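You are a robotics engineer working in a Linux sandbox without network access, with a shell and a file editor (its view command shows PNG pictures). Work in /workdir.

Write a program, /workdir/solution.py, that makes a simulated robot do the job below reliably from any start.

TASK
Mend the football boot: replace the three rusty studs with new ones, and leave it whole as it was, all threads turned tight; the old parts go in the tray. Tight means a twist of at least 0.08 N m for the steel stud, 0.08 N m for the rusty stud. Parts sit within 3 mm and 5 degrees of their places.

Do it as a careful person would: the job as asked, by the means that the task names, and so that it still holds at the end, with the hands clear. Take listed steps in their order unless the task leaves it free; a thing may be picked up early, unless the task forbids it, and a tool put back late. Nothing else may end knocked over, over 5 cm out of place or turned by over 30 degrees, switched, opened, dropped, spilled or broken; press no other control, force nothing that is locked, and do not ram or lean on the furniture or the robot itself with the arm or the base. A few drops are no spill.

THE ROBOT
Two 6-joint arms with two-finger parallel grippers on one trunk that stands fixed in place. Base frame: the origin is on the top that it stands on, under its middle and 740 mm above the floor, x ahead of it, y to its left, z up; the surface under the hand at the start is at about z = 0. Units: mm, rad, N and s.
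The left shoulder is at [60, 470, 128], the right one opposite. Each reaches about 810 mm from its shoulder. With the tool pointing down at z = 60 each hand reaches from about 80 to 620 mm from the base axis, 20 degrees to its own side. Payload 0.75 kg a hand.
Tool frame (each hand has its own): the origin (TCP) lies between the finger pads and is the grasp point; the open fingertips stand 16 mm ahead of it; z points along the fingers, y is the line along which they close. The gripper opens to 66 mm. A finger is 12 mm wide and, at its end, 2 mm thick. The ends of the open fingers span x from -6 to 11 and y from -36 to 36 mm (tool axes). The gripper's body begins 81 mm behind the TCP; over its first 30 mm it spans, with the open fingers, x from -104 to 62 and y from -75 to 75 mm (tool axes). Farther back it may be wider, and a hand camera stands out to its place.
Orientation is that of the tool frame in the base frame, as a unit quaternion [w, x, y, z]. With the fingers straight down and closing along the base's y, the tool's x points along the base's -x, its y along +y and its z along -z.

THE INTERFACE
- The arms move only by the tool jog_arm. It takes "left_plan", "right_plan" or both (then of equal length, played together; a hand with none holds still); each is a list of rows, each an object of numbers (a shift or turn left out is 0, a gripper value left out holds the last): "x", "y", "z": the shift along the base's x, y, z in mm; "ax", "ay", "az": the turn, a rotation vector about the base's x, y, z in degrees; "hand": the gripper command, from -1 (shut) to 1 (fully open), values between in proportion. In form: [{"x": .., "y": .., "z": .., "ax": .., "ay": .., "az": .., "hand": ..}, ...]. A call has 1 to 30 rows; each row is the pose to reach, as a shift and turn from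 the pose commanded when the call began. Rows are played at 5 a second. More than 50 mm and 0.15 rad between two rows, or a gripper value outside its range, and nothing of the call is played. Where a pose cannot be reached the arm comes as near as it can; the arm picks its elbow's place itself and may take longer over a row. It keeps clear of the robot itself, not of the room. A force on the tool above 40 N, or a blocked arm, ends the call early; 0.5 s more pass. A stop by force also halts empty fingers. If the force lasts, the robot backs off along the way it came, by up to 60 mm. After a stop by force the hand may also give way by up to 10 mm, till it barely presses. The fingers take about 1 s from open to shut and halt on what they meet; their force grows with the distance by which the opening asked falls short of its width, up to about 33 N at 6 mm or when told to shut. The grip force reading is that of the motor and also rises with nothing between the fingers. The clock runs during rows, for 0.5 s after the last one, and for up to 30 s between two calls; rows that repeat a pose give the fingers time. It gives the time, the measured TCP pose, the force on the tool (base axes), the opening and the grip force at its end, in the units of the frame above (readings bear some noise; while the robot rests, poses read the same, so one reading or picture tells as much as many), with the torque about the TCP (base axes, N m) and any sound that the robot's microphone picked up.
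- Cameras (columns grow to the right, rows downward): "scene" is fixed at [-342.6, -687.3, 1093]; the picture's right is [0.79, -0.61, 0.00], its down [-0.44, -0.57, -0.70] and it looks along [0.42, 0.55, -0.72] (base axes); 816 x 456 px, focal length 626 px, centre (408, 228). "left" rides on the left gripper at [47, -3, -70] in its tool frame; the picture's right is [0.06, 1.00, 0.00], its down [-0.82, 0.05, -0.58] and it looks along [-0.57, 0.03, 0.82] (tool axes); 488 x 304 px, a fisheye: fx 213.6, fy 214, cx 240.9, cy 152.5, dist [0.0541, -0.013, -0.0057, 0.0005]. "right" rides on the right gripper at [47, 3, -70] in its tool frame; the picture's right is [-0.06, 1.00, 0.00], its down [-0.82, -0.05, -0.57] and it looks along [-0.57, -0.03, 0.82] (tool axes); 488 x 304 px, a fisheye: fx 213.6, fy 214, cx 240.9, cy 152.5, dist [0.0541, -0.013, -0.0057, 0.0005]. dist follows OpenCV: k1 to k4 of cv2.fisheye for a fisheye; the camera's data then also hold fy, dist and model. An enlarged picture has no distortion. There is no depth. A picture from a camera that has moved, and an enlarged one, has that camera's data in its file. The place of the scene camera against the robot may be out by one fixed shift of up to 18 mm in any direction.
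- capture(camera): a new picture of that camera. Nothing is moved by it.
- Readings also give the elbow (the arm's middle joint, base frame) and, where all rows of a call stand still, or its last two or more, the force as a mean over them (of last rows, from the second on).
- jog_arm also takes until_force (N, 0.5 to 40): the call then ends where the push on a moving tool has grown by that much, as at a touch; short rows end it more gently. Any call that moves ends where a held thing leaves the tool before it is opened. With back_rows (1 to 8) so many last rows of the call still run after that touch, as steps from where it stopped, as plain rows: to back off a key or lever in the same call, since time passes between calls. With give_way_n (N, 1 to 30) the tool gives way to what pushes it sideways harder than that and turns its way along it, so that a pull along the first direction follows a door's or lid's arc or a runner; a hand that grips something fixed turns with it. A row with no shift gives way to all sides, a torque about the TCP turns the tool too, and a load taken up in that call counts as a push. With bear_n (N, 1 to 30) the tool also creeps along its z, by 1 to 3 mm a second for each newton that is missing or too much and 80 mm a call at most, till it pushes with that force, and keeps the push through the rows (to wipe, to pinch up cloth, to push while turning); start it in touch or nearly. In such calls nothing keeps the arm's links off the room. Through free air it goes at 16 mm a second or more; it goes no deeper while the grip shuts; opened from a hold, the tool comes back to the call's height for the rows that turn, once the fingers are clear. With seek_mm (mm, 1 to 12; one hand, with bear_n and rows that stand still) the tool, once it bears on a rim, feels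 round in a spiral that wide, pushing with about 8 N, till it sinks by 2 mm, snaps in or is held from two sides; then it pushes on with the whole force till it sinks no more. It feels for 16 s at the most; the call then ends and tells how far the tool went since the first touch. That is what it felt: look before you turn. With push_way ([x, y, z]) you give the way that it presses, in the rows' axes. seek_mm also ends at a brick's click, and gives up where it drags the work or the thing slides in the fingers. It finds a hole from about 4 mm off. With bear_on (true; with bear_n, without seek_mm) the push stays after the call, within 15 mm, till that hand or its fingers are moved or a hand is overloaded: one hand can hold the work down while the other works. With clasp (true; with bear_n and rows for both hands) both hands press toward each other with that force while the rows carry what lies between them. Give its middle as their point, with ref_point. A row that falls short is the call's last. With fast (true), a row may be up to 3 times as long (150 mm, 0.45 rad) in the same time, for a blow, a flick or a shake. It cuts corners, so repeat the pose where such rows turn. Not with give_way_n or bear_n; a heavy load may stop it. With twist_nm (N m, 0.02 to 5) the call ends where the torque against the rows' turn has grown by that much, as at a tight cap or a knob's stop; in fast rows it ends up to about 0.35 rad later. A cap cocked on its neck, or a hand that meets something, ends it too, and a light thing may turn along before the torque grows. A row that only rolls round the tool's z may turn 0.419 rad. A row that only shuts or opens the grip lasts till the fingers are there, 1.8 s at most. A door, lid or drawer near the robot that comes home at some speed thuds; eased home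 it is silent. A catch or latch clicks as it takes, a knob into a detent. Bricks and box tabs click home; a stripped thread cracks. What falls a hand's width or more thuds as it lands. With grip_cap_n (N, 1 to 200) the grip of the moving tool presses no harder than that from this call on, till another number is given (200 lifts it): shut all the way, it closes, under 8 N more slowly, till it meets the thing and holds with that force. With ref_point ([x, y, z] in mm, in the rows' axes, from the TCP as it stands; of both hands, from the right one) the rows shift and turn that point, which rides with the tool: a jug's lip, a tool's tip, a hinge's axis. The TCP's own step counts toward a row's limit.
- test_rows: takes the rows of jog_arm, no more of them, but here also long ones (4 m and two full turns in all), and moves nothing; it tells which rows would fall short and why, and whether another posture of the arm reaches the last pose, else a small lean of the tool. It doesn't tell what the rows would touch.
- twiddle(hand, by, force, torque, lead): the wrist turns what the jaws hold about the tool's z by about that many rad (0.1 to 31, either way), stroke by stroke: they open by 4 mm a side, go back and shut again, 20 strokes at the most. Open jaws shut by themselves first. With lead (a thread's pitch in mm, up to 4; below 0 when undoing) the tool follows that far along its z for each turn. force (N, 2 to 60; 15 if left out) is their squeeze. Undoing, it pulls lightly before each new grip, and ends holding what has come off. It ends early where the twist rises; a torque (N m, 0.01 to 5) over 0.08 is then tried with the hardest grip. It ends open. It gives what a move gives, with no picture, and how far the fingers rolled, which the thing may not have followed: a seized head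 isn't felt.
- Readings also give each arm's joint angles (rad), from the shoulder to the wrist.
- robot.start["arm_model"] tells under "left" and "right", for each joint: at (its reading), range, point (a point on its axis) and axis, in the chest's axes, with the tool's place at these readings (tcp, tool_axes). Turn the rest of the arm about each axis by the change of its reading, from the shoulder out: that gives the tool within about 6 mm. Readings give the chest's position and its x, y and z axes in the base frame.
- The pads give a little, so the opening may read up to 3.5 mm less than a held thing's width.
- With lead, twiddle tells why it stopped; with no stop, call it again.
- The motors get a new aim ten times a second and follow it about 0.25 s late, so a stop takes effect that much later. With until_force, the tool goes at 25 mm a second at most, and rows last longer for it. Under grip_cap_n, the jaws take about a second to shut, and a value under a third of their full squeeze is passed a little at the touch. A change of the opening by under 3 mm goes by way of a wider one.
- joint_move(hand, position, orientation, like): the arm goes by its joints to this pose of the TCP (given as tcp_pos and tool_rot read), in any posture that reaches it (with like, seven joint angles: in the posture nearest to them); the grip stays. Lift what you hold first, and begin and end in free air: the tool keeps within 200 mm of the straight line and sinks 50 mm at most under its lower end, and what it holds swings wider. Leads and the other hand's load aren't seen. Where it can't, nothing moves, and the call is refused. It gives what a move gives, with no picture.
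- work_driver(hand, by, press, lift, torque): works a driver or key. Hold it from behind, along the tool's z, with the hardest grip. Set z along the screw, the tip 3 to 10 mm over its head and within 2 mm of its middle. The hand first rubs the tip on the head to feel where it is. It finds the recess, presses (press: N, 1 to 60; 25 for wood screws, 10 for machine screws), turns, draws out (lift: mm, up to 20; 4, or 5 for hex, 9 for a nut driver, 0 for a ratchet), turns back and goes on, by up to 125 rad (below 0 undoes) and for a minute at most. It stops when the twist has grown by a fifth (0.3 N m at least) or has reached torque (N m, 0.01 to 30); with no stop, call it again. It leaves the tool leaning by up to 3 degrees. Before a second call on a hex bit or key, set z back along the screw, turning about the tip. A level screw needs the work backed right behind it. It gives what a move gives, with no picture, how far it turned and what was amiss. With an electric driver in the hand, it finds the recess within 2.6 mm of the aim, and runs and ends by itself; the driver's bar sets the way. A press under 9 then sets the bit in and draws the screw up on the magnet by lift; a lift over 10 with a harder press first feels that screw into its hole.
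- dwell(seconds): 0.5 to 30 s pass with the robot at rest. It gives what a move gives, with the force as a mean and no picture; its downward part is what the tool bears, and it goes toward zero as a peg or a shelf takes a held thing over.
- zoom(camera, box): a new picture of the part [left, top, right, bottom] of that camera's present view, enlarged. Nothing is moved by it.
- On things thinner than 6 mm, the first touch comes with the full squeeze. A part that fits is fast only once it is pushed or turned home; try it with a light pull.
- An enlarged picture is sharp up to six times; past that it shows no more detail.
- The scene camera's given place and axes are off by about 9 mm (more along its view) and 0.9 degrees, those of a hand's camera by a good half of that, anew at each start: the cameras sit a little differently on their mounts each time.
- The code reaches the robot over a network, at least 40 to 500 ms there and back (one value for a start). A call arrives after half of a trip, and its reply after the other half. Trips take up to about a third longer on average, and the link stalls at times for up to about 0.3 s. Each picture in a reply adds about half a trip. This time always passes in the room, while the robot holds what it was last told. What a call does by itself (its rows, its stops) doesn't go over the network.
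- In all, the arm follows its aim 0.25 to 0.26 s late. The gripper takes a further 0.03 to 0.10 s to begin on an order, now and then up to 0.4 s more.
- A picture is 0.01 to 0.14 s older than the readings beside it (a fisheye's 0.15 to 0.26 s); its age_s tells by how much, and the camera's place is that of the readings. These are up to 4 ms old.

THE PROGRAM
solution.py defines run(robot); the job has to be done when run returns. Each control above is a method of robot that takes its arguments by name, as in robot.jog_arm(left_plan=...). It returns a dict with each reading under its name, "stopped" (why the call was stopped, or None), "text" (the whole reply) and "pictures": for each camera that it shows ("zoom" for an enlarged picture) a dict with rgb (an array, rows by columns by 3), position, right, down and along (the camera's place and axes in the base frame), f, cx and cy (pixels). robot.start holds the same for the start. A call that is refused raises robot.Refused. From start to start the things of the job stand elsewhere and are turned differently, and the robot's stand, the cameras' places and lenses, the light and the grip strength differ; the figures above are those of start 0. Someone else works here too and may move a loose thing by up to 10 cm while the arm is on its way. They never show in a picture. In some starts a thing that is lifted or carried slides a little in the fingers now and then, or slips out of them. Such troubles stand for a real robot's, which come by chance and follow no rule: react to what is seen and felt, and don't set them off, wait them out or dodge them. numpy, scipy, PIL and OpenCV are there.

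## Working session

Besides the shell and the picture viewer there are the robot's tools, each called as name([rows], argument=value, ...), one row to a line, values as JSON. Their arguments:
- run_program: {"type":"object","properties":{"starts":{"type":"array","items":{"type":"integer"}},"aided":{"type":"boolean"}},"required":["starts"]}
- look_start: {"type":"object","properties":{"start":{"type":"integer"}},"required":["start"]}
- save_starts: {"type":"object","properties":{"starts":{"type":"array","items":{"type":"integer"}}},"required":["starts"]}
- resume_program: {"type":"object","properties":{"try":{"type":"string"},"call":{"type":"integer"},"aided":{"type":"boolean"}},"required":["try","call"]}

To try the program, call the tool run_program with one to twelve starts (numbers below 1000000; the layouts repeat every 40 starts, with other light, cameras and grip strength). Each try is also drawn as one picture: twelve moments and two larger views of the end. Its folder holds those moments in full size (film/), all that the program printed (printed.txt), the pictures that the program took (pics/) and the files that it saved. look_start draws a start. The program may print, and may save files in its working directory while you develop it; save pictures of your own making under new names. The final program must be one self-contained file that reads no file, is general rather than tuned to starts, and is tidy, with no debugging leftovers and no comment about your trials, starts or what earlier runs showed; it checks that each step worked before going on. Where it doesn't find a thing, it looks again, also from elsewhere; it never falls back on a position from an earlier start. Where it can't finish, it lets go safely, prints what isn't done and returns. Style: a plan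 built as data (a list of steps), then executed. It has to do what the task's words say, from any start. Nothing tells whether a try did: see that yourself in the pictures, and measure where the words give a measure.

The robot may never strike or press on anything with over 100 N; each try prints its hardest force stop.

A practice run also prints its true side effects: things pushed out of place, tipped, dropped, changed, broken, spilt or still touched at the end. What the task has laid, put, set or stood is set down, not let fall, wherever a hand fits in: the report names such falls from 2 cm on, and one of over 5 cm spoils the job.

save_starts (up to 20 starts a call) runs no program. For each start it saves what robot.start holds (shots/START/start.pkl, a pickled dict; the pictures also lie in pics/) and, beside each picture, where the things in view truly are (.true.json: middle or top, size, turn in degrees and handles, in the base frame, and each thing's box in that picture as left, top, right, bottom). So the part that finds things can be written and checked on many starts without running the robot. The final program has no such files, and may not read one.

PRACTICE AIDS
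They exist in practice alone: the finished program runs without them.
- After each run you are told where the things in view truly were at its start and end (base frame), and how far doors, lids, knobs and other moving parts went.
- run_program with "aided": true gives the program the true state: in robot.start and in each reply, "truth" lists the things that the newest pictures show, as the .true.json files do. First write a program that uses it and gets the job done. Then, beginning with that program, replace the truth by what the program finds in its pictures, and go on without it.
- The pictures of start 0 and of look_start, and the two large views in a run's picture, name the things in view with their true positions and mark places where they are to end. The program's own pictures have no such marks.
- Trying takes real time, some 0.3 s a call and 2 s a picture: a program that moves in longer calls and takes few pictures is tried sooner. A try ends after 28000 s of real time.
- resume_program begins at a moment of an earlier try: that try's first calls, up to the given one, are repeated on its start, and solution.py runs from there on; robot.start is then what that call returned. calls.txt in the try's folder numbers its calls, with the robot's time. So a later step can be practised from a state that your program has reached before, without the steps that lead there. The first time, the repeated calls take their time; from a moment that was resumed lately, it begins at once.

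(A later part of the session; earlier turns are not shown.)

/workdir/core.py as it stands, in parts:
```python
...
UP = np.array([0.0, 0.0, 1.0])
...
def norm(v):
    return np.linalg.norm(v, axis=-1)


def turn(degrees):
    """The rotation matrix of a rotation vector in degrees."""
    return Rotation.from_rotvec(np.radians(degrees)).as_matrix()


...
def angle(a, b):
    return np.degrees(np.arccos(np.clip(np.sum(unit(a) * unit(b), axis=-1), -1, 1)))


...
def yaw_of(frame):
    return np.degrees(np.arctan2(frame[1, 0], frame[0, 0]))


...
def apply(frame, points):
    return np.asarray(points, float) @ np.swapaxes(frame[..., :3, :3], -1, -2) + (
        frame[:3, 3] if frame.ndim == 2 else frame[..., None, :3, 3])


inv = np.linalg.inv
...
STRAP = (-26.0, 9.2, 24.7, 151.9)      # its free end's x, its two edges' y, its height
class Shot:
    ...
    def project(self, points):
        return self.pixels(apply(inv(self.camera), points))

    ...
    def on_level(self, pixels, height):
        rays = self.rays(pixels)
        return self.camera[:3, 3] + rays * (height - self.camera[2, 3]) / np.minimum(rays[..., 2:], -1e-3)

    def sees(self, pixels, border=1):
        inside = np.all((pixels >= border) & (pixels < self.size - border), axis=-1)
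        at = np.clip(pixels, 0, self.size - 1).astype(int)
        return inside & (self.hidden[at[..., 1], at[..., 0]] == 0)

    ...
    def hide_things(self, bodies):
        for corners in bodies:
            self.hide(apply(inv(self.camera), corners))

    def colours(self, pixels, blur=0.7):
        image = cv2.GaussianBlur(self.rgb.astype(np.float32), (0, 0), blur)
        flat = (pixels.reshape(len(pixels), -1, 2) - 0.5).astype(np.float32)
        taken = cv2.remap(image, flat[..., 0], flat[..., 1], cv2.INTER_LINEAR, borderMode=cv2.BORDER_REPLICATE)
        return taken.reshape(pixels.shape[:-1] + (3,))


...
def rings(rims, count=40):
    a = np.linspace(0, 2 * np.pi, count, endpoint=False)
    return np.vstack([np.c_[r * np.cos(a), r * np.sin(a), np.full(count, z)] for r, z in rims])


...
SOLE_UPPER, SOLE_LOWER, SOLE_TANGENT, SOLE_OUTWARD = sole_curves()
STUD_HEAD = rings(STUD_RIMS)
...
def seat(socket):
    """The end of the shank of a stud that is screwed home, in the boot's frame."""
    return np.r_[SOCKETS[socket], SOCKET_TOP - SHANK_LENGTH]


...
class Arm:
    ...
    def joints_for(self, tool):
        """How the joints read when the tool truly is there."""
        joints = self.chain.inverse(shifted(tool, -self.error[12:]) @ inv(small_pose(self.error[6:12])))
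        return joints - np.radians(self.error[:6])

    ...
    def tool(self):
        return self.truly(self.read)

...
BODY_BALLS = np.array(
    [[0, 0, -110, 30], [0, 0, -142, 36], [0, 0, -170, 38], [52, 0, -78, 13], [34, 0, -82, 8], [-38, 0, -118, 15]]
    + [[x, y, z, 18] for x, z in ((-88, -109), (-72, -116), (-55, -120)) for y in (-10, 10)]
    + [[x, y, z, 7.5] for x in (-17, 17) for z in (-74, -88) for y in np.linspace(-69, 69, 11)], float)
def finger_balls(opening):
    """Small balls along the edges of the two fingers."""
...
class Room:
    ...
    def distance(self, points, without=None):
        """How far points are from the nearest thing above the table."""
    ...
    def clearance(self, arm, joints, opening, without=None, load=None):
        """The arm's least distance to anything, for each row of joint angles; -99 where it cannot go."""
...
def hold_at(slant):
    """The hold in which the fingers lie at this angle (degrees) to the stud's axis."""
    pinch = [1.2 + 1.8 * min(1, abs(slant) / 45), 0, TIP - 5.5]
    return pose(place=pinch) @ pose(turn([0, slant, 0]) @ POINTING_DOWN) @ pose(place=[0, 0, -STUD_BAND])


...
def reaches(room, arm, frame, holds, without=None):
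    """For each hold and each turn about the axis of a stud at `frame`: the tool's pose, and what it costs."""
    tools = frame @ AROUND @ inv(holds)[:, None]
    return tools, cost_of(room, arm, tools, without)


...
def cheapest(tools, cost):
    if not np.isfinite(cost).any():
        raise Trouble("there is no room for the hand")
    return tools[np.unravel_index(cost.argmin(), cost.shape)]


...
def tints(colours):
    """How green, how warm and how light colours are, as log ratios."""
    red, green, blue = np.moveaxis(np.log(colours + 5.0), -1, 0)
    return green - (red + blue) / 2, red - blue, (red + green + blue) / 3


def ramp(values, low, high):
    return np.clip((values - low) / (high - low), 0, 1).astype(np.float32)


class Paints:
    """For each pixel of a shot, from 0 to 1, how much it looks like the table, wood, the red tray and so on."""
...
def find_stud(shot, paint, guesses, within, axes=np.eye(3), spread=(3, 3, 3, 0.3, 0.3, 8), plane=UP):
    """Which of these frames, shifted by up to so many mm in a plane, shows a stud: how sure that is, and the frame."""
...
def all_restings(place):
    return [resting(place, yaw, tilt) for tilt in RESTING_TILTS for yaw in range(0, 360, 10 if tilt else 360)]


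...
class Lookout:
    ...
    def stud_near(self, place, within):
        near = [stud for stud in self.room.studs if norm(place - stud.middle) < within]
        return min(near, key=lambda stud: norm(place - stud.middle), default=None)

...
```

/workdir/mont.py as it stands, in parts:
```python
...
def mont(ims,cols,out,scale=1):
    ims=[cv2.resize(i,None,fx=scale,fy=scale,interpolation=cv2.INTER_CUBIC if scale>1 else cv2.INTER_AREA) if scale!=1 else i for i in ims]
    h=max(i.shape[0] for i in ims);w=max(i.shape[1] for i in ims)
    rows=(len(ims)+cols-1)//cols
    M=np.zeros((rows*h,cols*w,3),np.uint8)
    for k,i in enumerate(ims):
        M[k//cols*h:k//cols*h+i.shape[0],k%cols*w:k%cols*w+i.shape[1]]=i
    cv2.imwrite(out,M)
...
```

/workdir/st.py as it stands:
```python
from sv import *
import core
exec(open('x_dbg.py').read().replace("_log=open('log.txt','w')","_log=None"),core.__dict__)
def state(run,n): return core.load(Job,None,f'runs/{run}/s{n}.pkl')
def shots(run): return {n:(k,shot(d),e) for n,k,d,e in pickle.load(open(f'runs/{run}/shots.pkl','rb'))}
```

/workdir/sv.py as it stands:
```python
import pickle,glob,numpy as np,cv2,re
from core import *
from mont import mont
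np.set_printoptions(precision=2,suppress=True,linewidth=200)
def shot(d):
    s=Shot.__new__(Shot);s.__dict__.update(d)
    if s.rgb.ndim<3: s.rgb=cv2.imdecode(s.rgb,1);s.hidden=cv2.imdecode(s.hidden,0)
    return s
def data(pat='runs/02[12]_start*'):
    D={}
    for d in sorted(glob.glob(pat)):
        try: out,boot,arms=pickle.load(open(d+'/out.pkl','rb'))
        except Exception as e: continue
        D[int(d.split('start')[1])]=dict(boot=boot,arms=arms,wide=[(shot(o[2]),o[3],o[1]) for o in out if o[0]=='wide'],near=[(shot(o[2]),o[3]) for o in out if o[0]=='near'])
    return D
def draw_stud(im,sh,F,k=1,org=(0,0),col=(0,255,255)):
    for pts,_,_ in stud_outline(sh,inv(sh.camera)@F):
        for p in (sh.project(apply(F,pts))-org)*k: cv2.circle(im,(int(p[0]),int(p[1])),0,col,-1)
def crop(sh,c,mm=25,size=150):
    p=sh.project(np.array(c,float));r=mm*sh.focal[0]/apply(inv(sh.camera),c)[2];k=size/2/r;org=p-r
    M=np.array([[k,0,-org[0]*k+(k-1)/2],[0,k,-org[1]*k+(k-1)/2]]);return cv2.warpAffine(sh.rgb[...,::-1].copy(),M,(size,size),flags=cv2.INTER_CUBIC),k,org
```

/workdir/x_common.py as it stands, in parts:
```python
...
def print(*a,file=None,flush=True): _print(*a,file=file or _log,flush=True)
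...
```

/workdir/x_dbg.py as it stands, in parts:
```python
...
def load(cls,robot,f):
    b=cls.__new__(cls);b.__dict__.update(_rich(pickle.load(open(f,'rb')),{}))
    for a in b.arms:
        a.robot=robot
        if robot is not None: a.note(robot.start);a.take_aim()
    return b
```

View /workdir/v/a.png

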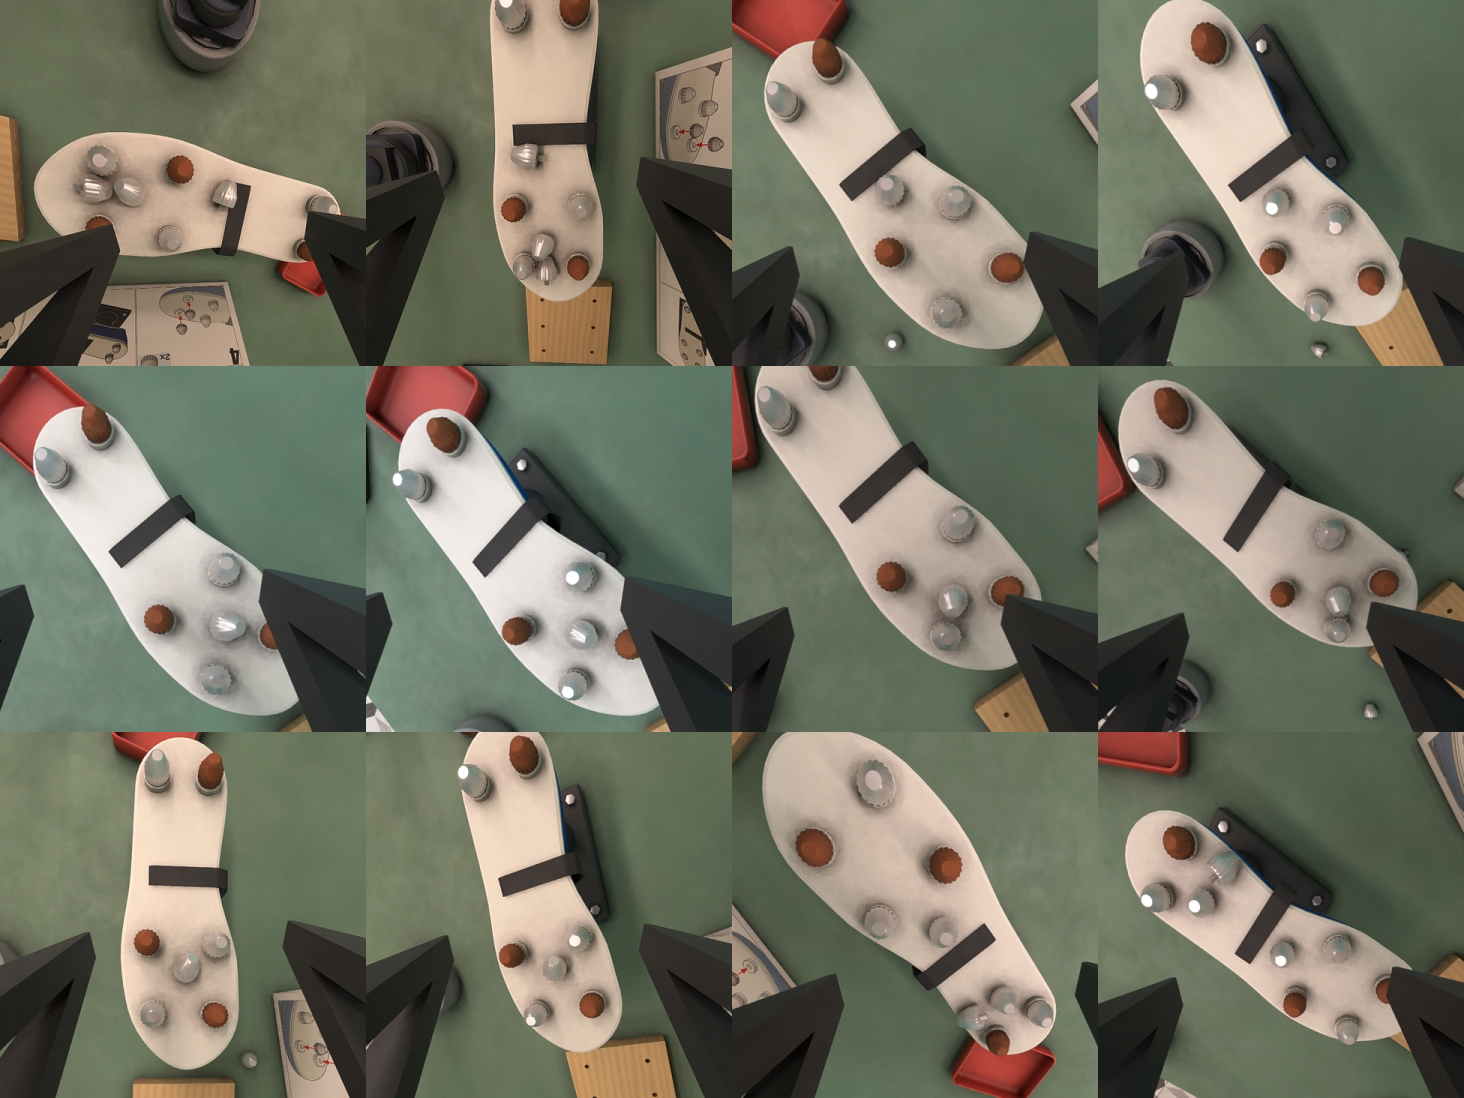

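```bash
cd /workdir
cat > so.py <<'E'
from st import *
def views():
    for s in (40,44,45,48,49,54,56,58):
        for v in pickle.load(open(f'runs/035_start{s}/out.pkl','rb')):
            v['s']=s;v['shot']=shot(v['shot']);v['near']=[(p,shot(d)) for p,d in v['near']]
            T=[t for t in v['truth'] if t['centre'][2]>140 and not(t['centre'][2]==164 and t['tilt']==0)]
            h=[t for t in v['truth'] if t['centre'][2]==164 and t['tilt']==0]
            offs=[min((apply(v['boot'],seat(k)+[0,0,13])-t['centre'] for k in range(6)),key=norm) for t in h]
            v['loose']=[(np.array(t['centre'])+np.median(offs,0),t) for t in T]
            yield v
E
cat > t13.py <<'E'
from so import *
ims=[]
for v in views():
    sh,boot=v['shot'],v['boot']
    sh.hide_things([apply(boot,rings([[10,-1],[10,15],[4.5,26.5]])+seat(k)) for k in range(6) if k!=2])
    end,near,far,height=STRAP
    sh.hide_things([apply(boot,[[x,y,z] for x in(end,40) for y in(near,far) for z in (150,152)])])
    area=np.zeros(sh.hidden.shape,np.uint8);cv2.fillPoly(area,[sh.project(apply(boot,SOLE_UPPER-4*SOLE_OUTWARD)).astype(np.int32)],1)
    area=area*(sh.hidden==0)
    px=sh.focal[0]/(sh.camera[2,3]-160)
    light=np.log(cv2.GaussianBlur(sh.rgb.min(axis=2).astype(np.float32),(0,0),0.6*px)+12)
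    rough=ramp(np.hypot(*np.gradient(light))*px,0.015,0.04)*area
    sm=cv2.GaussianBlur(rough,(0,0),6*px)
    im=sh.rgb[...,::-1].copy();im[area==0]//=2;im[...,2]=np.maximum(im[...,2],(rough*255).astype(np.uint8))
    res=[]
    for i in range(5):
        r,c=np.unravel_index(sm.argmax(),sm.shape);val=sm[r,c];p=sh.on_level(np.array([c,r])+.5,161)
        d=min([norm(p[:2]-q[:2]) for q,t in v['loose']]+[99]);res.append('%.2f/%.0f'%(val,d))
        cv2.putText(im,str(i),(c,r),0,.6,(0,255,255),2);cv2.circle(sm,(int(c),int(r)),int(17*px),0,-1)
    print(v['s'],len(v['loose']),res);ims.append(im)
mont(ims[::2],4,'v/a.png',0.75)
E
python3 t13.py
```

```text
40 4 ['0.86/2', '0.81/13', '0.78/12', '0.77/11', '0.69/1']
40 4 ['0.86/11', '0.84/8', '0.82/7', '0.79/6', '0.59/10']
40 4 ['0.82/7', '0.82/8', '0.78/8', '0.70/1', '0.65/16']
44 2 ['0.79/10', '0.70/11', '0.57/8', '0.48/9', '0.47/13']
44 2 ['0.87/9', '0.69/11', '0.53/7', '0.43/88', '0.42/14']
44 2 ['0.83/9', '0.76/7', '0.48/14', '0.43/91', '0.38/15']
45 1 ['0.80/11', '0.60/7', '0.53/11', '0.43/60', '0.42/99']
45 1 ['0.84/9', '0.45/13', '0.43/66', '0.42/10', '0.40/99']
45 1 ['0.83/10', '0.53/13', '0.48/99', '0.40/11', '0.32/99']
48 2 ['0.79/10', '0.77/8', '0.59/10', '0.56/9', '0.51/12']
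48 2 ['0.82/10', '0.77/8', '0.51/8', '0.50/10', '0.44/15']
48 2 ['0.83/10', '0.82/6', '0.53/17', '0.43/19', '0.42/99']
49 1 ['0.79/10', '0.64/10', '0.60/8', '0.39/51', '0.39/99']
49 1 ['0.85/8', '0.41/99', '0.40/14', '0.39/99', '0.38/68']
49 1 ['0.84/9', '0.52/13', '0.47/13', '0.39/99', '0.30/99']
54 2 ['0.80/9', '0.75/12', '0.69/8', '0.57/5', '0.55/10']
54 2 ['0.80/9', '0.78/7', '0.68/8', '0.60/16', '0.56/20']
54 2 ['0.82/9', '0.80/9', '0.59/16', '0.46/99', '0.42/99']
56 2 ['0.79/11', '0.66/12', '0.58/5', '0.56/7', '0.54/12']
56 2 ['0.85/9', '0.69/11', '0.49/11', '0.44/13', '0.43/13']
56 2 ['0.84/10', '0.74/11', '0.58/17', '0.45/13', '0.43/99']
58 4 ['0.79/11', '0.74/13', '0.72/12', '0.67/12', '0.65/10']
58 4 ['0.86/8', '0.82/14', '0.68/10', '0.67/11', '0.64/12']
58 4 ['0.83/9', '0.77/12', '0.73/7', '0.65/9', '0.53/19']
```

View /workdir/v/a.png

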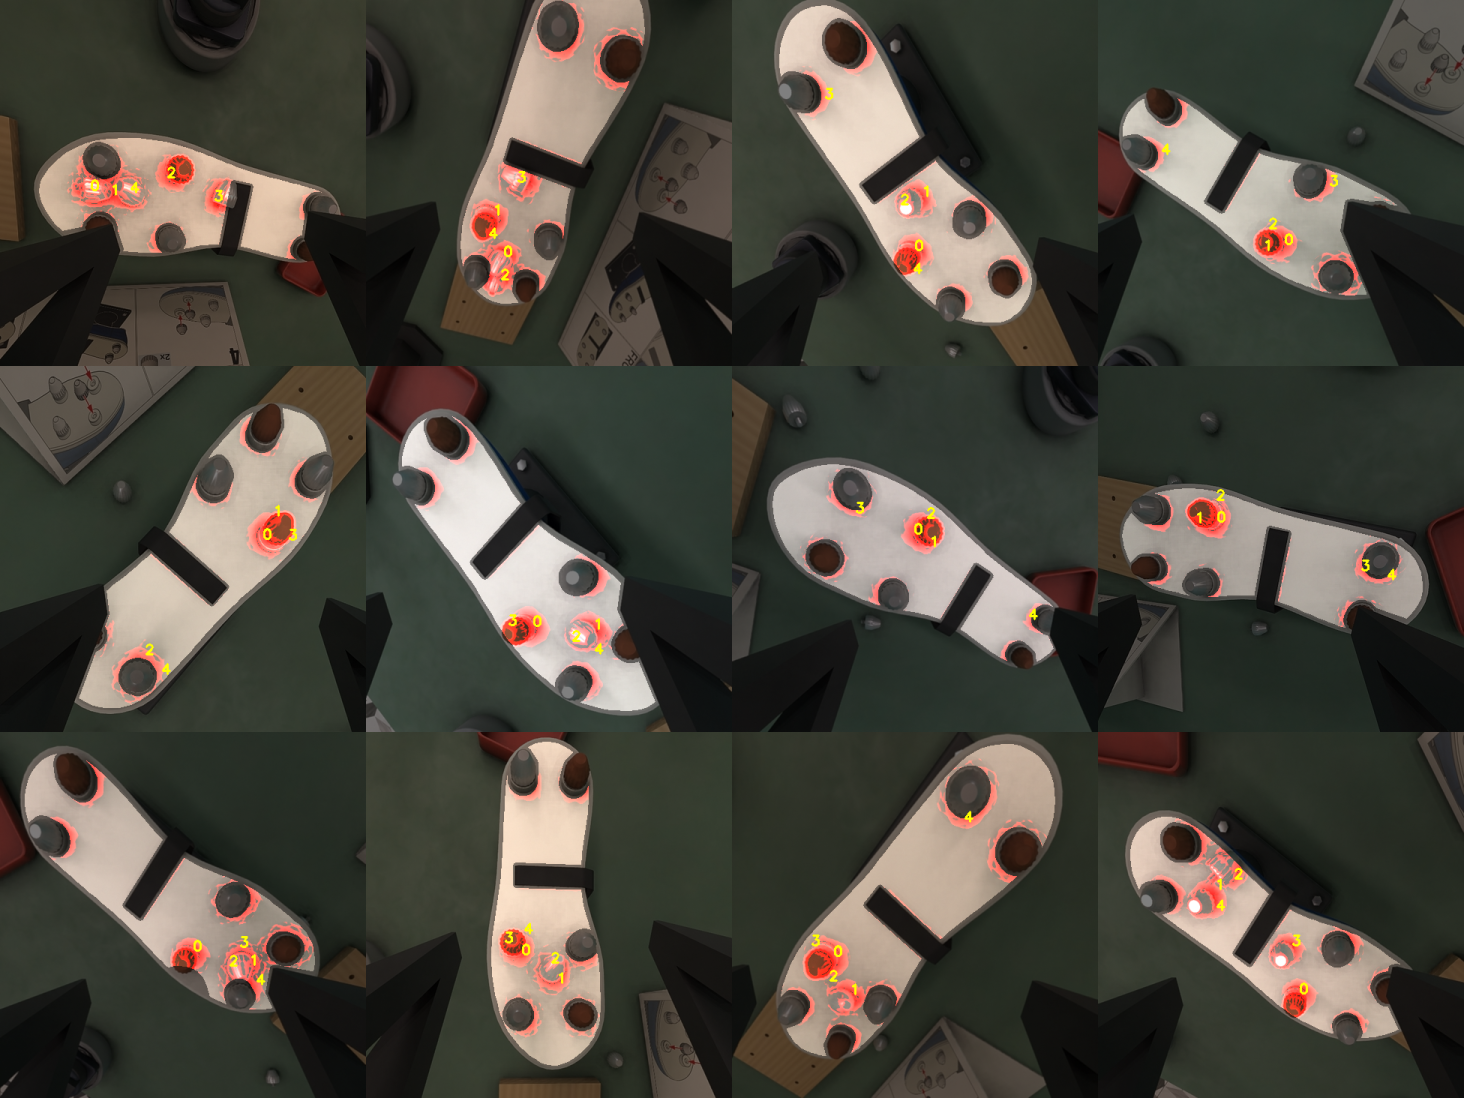

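```bash
cd /workdir && cat > t14.py <<'E'
from so import *
import core,sys
from multiprocessing import Pool
core.RESTING_TILTS=(0,38,90,114)
V=list(views())
def one(i):
    v=V[i];boot=v['boot'];out=[]
    for q,t in v['loose']:
        if not v['near']: continue
        p,sh=min(v['near'],key=lambda e:norm(e[0]-q))
        if norm(p-q)>12 or not sh.sees(sh.project(q),20): continue
        sh=copy.deepcopy(sh)
        sh.hide_things([apply(boot,STUD_HEAD+seat(k)) for k in range(6) if k!=2])
        P=Paints(sh,v['tint'],1.5)
        light=tints(cv2.GaussianBlur(sh.rgb.astype(np.float32),(0,0),1.5))[2]
        white=np.percentile(light[P.grey>.5],80)
        res=[]
        for paint in ([P.rust] if 'rusty' in t['name'] else [P.grey,P.grey*ramp(white-light,.1,.25)]):
            sure,f=find_stud(sh,paint,all_restings(np.r_[q[:2]+[4,-5],150]),12)
            ax=turn([0,0,t['yaw']])@turn([0,t['tilt'],0])@UP
            res.append('%.2f %s tilt %3.0f az %4.0f'%(sure,(apply(f,13*UP)-q).round(),angle(f[:3,2],UP),np.degrees(np.arctan2(f[1,2],f[0,2]))))
        im=sh.rgb[...,::-1].copy();draw_stud(im,sh,f);out.append(('%d %s %d %d | '%(v['s'],t['name'][0],t['tilt'],t['yaw'])+' | '.join(res),im if 'steel' in t['name'] else None))
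    return out
R=sum(Pool(2).map(one,range(len(V))),[])
for r in sorted(R,key=lambda r:r[0]): print(r[0])
mont([r[1][94:394,94:394] for r in sorted(R,key=lambda r:r[0]) if r[1] is not None],8,'v/a.png',0.65)
E
time python3 t14.py
```

```text
40 r 0 28 | 0.78 [-0. -0. -2.] tilt   0 az  -32
40 r 0 28 | 0.85 [ 0. -2. -2.] tilt   0 az  -43
40 r 0 28 | 0.86 [-0. -1. -2.] tilt   0 az  -40
40 s 110 178 | 0.56 [0. 1. 3.] tilt  38 az  116 | 0.61 [1. 1. 0.] tilt  90 az   92
40 s 110 178 | 0.64 [1. 0. 0.] tilt 114 az   92 | 0.64 [1. 0. 0.] tilt 114 az   92
40 s 110 178 | 0.72 [ 1. -0. -1.] tilt 114 az   93 | 0.71 [ 1. -0. -1.] tilt 114 az   93
40 s 38 -98 | 0.79 [0. 1. 1.] tilt  38 az -115 | 0.74 [0. 1. 1.] tilt  38 az -115
40 s 38 -98 | 0.81 [ 0. -0.  1.] tilt  38 az -114 | 0.78 [ 0. -0.  1.] tilt  38 az -115
40 s 38 -98 | 0.87 [0. 0. 1.] tilt  38 az -114 | 0.83 [0. 0. 1.] tilt  38 az -114
40 s 90 -98 | 0.73 [-1. -0. -1.] tilt  90 az  172 | 0.70 [-1. -0. -1.] tilt  90 az  172
40 s 90 -98 | 0.79 [-1. -1.  1.] tilt  90 az  172 | 0.78 [-1. -1.  1.] tilt  90 az  172
40 s 90 -98 | 0.80 [-1. -0. -0.] tilt  90 az  172 | 0.78 [-1. -0. -0.] tilt  90 az  172
44 r 0 23 | 0.84 [ 0.  1. -3.] tilt   0 az -137
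44 r 0 23 | 0.86 [-0. -1. -2.] tilt   0 az  -64
44 r 0 23 | 0.88 [-1. -0. -2.] tilt   0 az   15
44 s 0 59 | 0.68 [0. 1. 1.] tilt   0 az  154 | 0.67 [0. 1. 1.] tilt   0 az  154
44 s 0 59 | 0.72 [1. 1. 1.] tilt   0 az  123 | 0.70 [1. 1. 1.] tilt   0 az  122
44 s 0 59 | 0.77 [0. 1. 1.] tilt   0 az -136 | 0.75 [0. 1. 1.] tilt   0 az -136
45 r 0 36 | 0.82 [-0. -1. -3.] tilt   0 az -177
45 r 0 36 | 0.83 [-0.  0. -3.] tilt   0 az -157
45 r 0 36 | 0.87 [-1. -0. -3.] tilt   0 az  -54
48 r 0 41 | 0.80 [-0.  1. -3.] tilt   0 az -170
48 r 0 41 | 0.84 [-0. -1. -2.] tilt   0 az  -68
48 r 0 41 | 0.87 [-1.  1. -3.] tilt   0 az -102
48 s 37 84 | 0.65 [-0.  0.  0.] tilt  38 az  -49 | 0.66 [-0.  0.  0.] tilt  38 az  -49
48 s 37 84 | 0.78 [-1.  0.  0.] tilt  38 az  -47 | 0.49 [ 3.  1. -3.] tilt  90 az  -64
48 s 37 84 | 0.78 [-1. -0.  0.] tilt  38 az  -46 | 0.76 [-1. -0.  0.] tilt  38 az  -46
49 r 0 42 | 0.72 [-0.  0. -3.] tilt   0 az   27
49 r 0 42 | 0.80 [-0. -1. -2.] tilt   0 az  -25
49 r 0 42 | 0.85 [-1. -1. -3.] tilt   0 az  -65
54 r 0 39 | 0.81 [-0.  0. -3.] tilt   0 az  139
54 r 0 39 | 0.83 [-0. -2. -3.] tilt   0 az  -53
54 r 0 39 | 0.83 [-1. -0. -3.] tilt   0 az -120
54 s 37 173 | 0.78 [-0. -0.  1.] tilt  38 az -134 | 0.74 [-0. -0.  1.] tilt  38 az -133
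54 s 37 173 | 0.81 [-0. -0.  0.] tilt  38 az -132 | 0.78 [-0. -0.  0.] tilt  38 az -132
54 s 37 173 | 0.84 [-0. -0.  1.] tilt  38 az -133 | 0.80 [-0. -0.  1.] tilt  38 az -133
56 r 0 35 | 0.81 [-0.  0. -2.] tilt   0 az  -45
56 r 0 35 | 0.84 [-0. -2. -3.] tilt   0 az  -17
56 r 0 35 | 0.89 [-1. -0. -2.] tilt   0 az  -37
56 s 37 -17 | 0.67 [0. 0. 0.] tilt  38 az   65 | 0.54 [ 2. -0.  1.] tilt  38 az  -20
56 s 37 -17 | 0.70 [0. 1. 1.] tilt  38 az   64 | 0.69 [0. 1. 1.] tilt  38 az   64
56 s 37 -17 | 0.83 [0. 0. 0.] tilt  38 az   64 | 0.81 [0. 0. 0.] tilt  38 az   64
58 r 0 35 | 0.74 [-0. -0. -3.] tilt   0 az  131
58 r 0 35 | 0.84 [-0. -1. -3.] tilt   0 az   32
58 r 0 35 | 0.87 [-1. -1. -2.] tilt   0 az  132
58 s 0 -136 | 0.68 [-0. -0.  0.] tilt   0 az -180 | 0.66 [-0. -0.  0.] tilt   0 az -180
58 s 0 -136 | 0.70 [-0. -0. -0.] tilt   0 az  176 | 0.52 [ 0. -0. -4.] tilt  90 az -109
58 s 0 -136 | 0.83 [-0.  0.  1.] tilt   0 az -180 | 0.79 [-0.  0.  1.] tilt   0 az -180
58 s 0 -5 | 0.57 [0. 0. 1.] tilt   0 az  160 | 0.54 [ 1.  3. -2.] tilt  38 az   52
58 s 0 -5 | 0.71 [ 0. -1.  0.] tilt   0 az  162 | 0.71 [ 0. -1.  0.] tilt   0 az  162
58 s 0 -5 | 0.72 [ 0. -0.  1.] tilt   0 az  118 | 0.71 [ 0. -0.  1.] tilt   0 az  117
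58 s 114 63 | 0.55 [ 2. -2.  2.] tilt  38 az  151 | 0.56 [ 4. -3.  1.] tilt  38 az  -47
58 s 114 63 | 0.72 [-0. -1.  1.] tilt 114 az  -15 | 0.73 [-0. -1.  1.] tilt 114 az  -15
58 s 114 63 | 0.76 [-0. -0.  1.] tilt 114 az  -14 | 0.74 [-0. -0.  1.] tilt 114 az  -14
real	1m5.311s
user	1m45.372s
sys	0m0.661s
```

View /workdir/v/a.png

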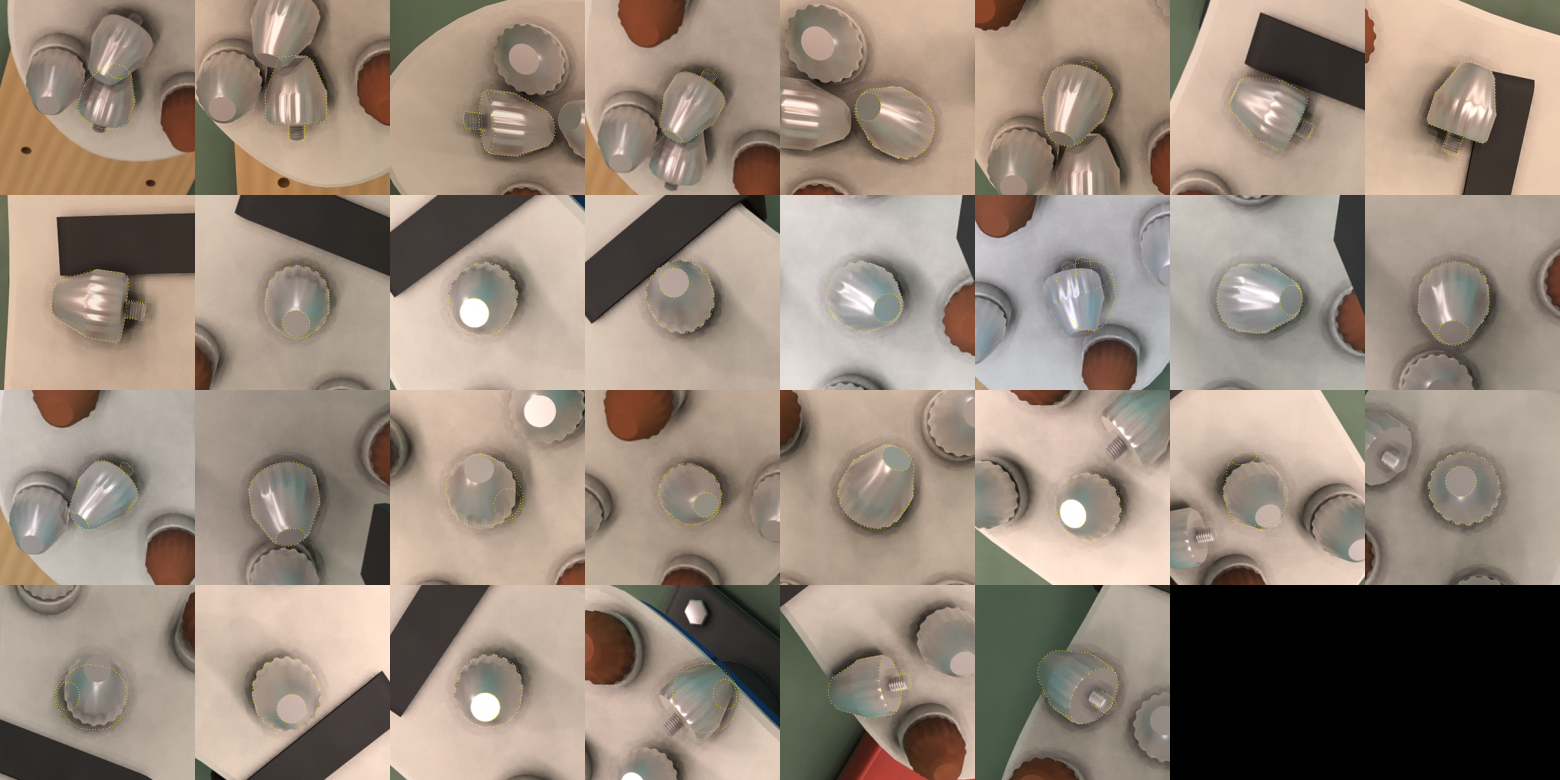

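```bash
cd /workdir && cat > t15.py <<'E'
from st import *
def hole(sh,boot,k):
    c=apply(boot,seat(k)+[0,0,4])
    inner=sh.project(c+rings([[0,0],[1.2,0],[2.4,0]],8));ring=sh.project(c+rings([[7,2]],16))
    if not sh.sees(inner).all(): return np.nan
    return sh.colours(inner[None])[0,:,0].min()/np.percentile(sh.colours(ring[None])[0,:,0],75)
B,F=[],[]
for run in ['033_start%d'%s for s in (1,13,26,31,32,36)]:
    for n,(k,sh,e) in shots(run).items():
        if k!='fix': continue
        boot=sh.camera@inv(e['seen']@e['mount'])
        for s in range(6):
            ang=angle(sh.camera[:3,3]-apply(boot,seat(s)),UP)
            if ang<45:(B if s in e['bare'] and e['tight'] else F).append((hole(sh,boot,s),ang))
B,F=np.array(B),np.array(F);print(len(B),np.nanpercentile(B[:,0],[0,25,50,75,90,95,100]),len(F),np.nanpercentile(F[:,0],[0,1,5,25,50]))
print(B[B[:,0]>.3].T)
for run,n,sl,c in (('033_start1',346,-10,[223,-221,14]),('033_start31',373,-78,[290,-112,11])):
    b=state(run,n);room=b.room;room.cylinders=[];arm=b.arms[0];st=b.stud_near(np.array(c),9)
    tools,cost=reaches(room,arm,st.frame,hold_at(sl)[None],st);tool=cheapest(tools,cost)
    print(run,cost.min(),room.clearance(arm,arm.joints_for(tool)[None],32,st),room.block[:3,3],yaw_of(room.block),room.boot[:3,3],st.middle,tool[:3,1],tool[:3,2])
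    balls=np.vstack([BODY_BALLS,finger_balls(32)]);d=room.distance(apply(tool,balls[:,:3]),st)-balls[:,3];i=np.argsort(d)[:3];print(np.c_[d[i],balls[i],apply(tool,balls[i,:3])])
E
python3 t15.py
```

```text
109 [0.1 0.2 0.2 0.2 0.3 0.3 0.4] 571 [0.6 0.6 0.7 0.8 0.8]
[[ 0.4  0.4  0.3  0.3  0.3  0.3  0.3  0.3  0.3]
 [19.8 20.6 24.6 27.7 20.9 24.5 27.  18.5 24.4]]
033_start1 5.462132689167898 [1.4] [ 261.5 -310.7    0. ] 0.9064811181335581 [234.8 -34.8   0. ] [ 223.2 -221.2   14.3] [1.  0.2 0. ] [-0.   0.2 -1. ]
[[   1.4   -6.5  -24.     2.     0.4  201.3 -234.8   18.8]
 [   1.8   -8.2  -26.3   -3.     0.6  199.5 -237.7   23.4]
 [   3.8   -5.2  -22.1    6.     0.3  202.8 -232.5   15.1]]
033_start31 6.681427406494865 [1.2] [ 255.7 -211.6    0. ] -0.08743416741534664 [234.6  61.3   0. ] [ 289.9 -111.9   11.4] [ 0.9  0.  -0.5] [-0.5 -0.2 -0.8]
[[  3.5  17.  -69.  -74.    7.5 269.2 -83.7 115. ]
 [  5.9  17.  -69.  -88.    7.5 275.9 -80.6 126.8]
 [ 13.5  17.  -55.2 -88.    7.5 287.9 -80.3 119.9]]
```

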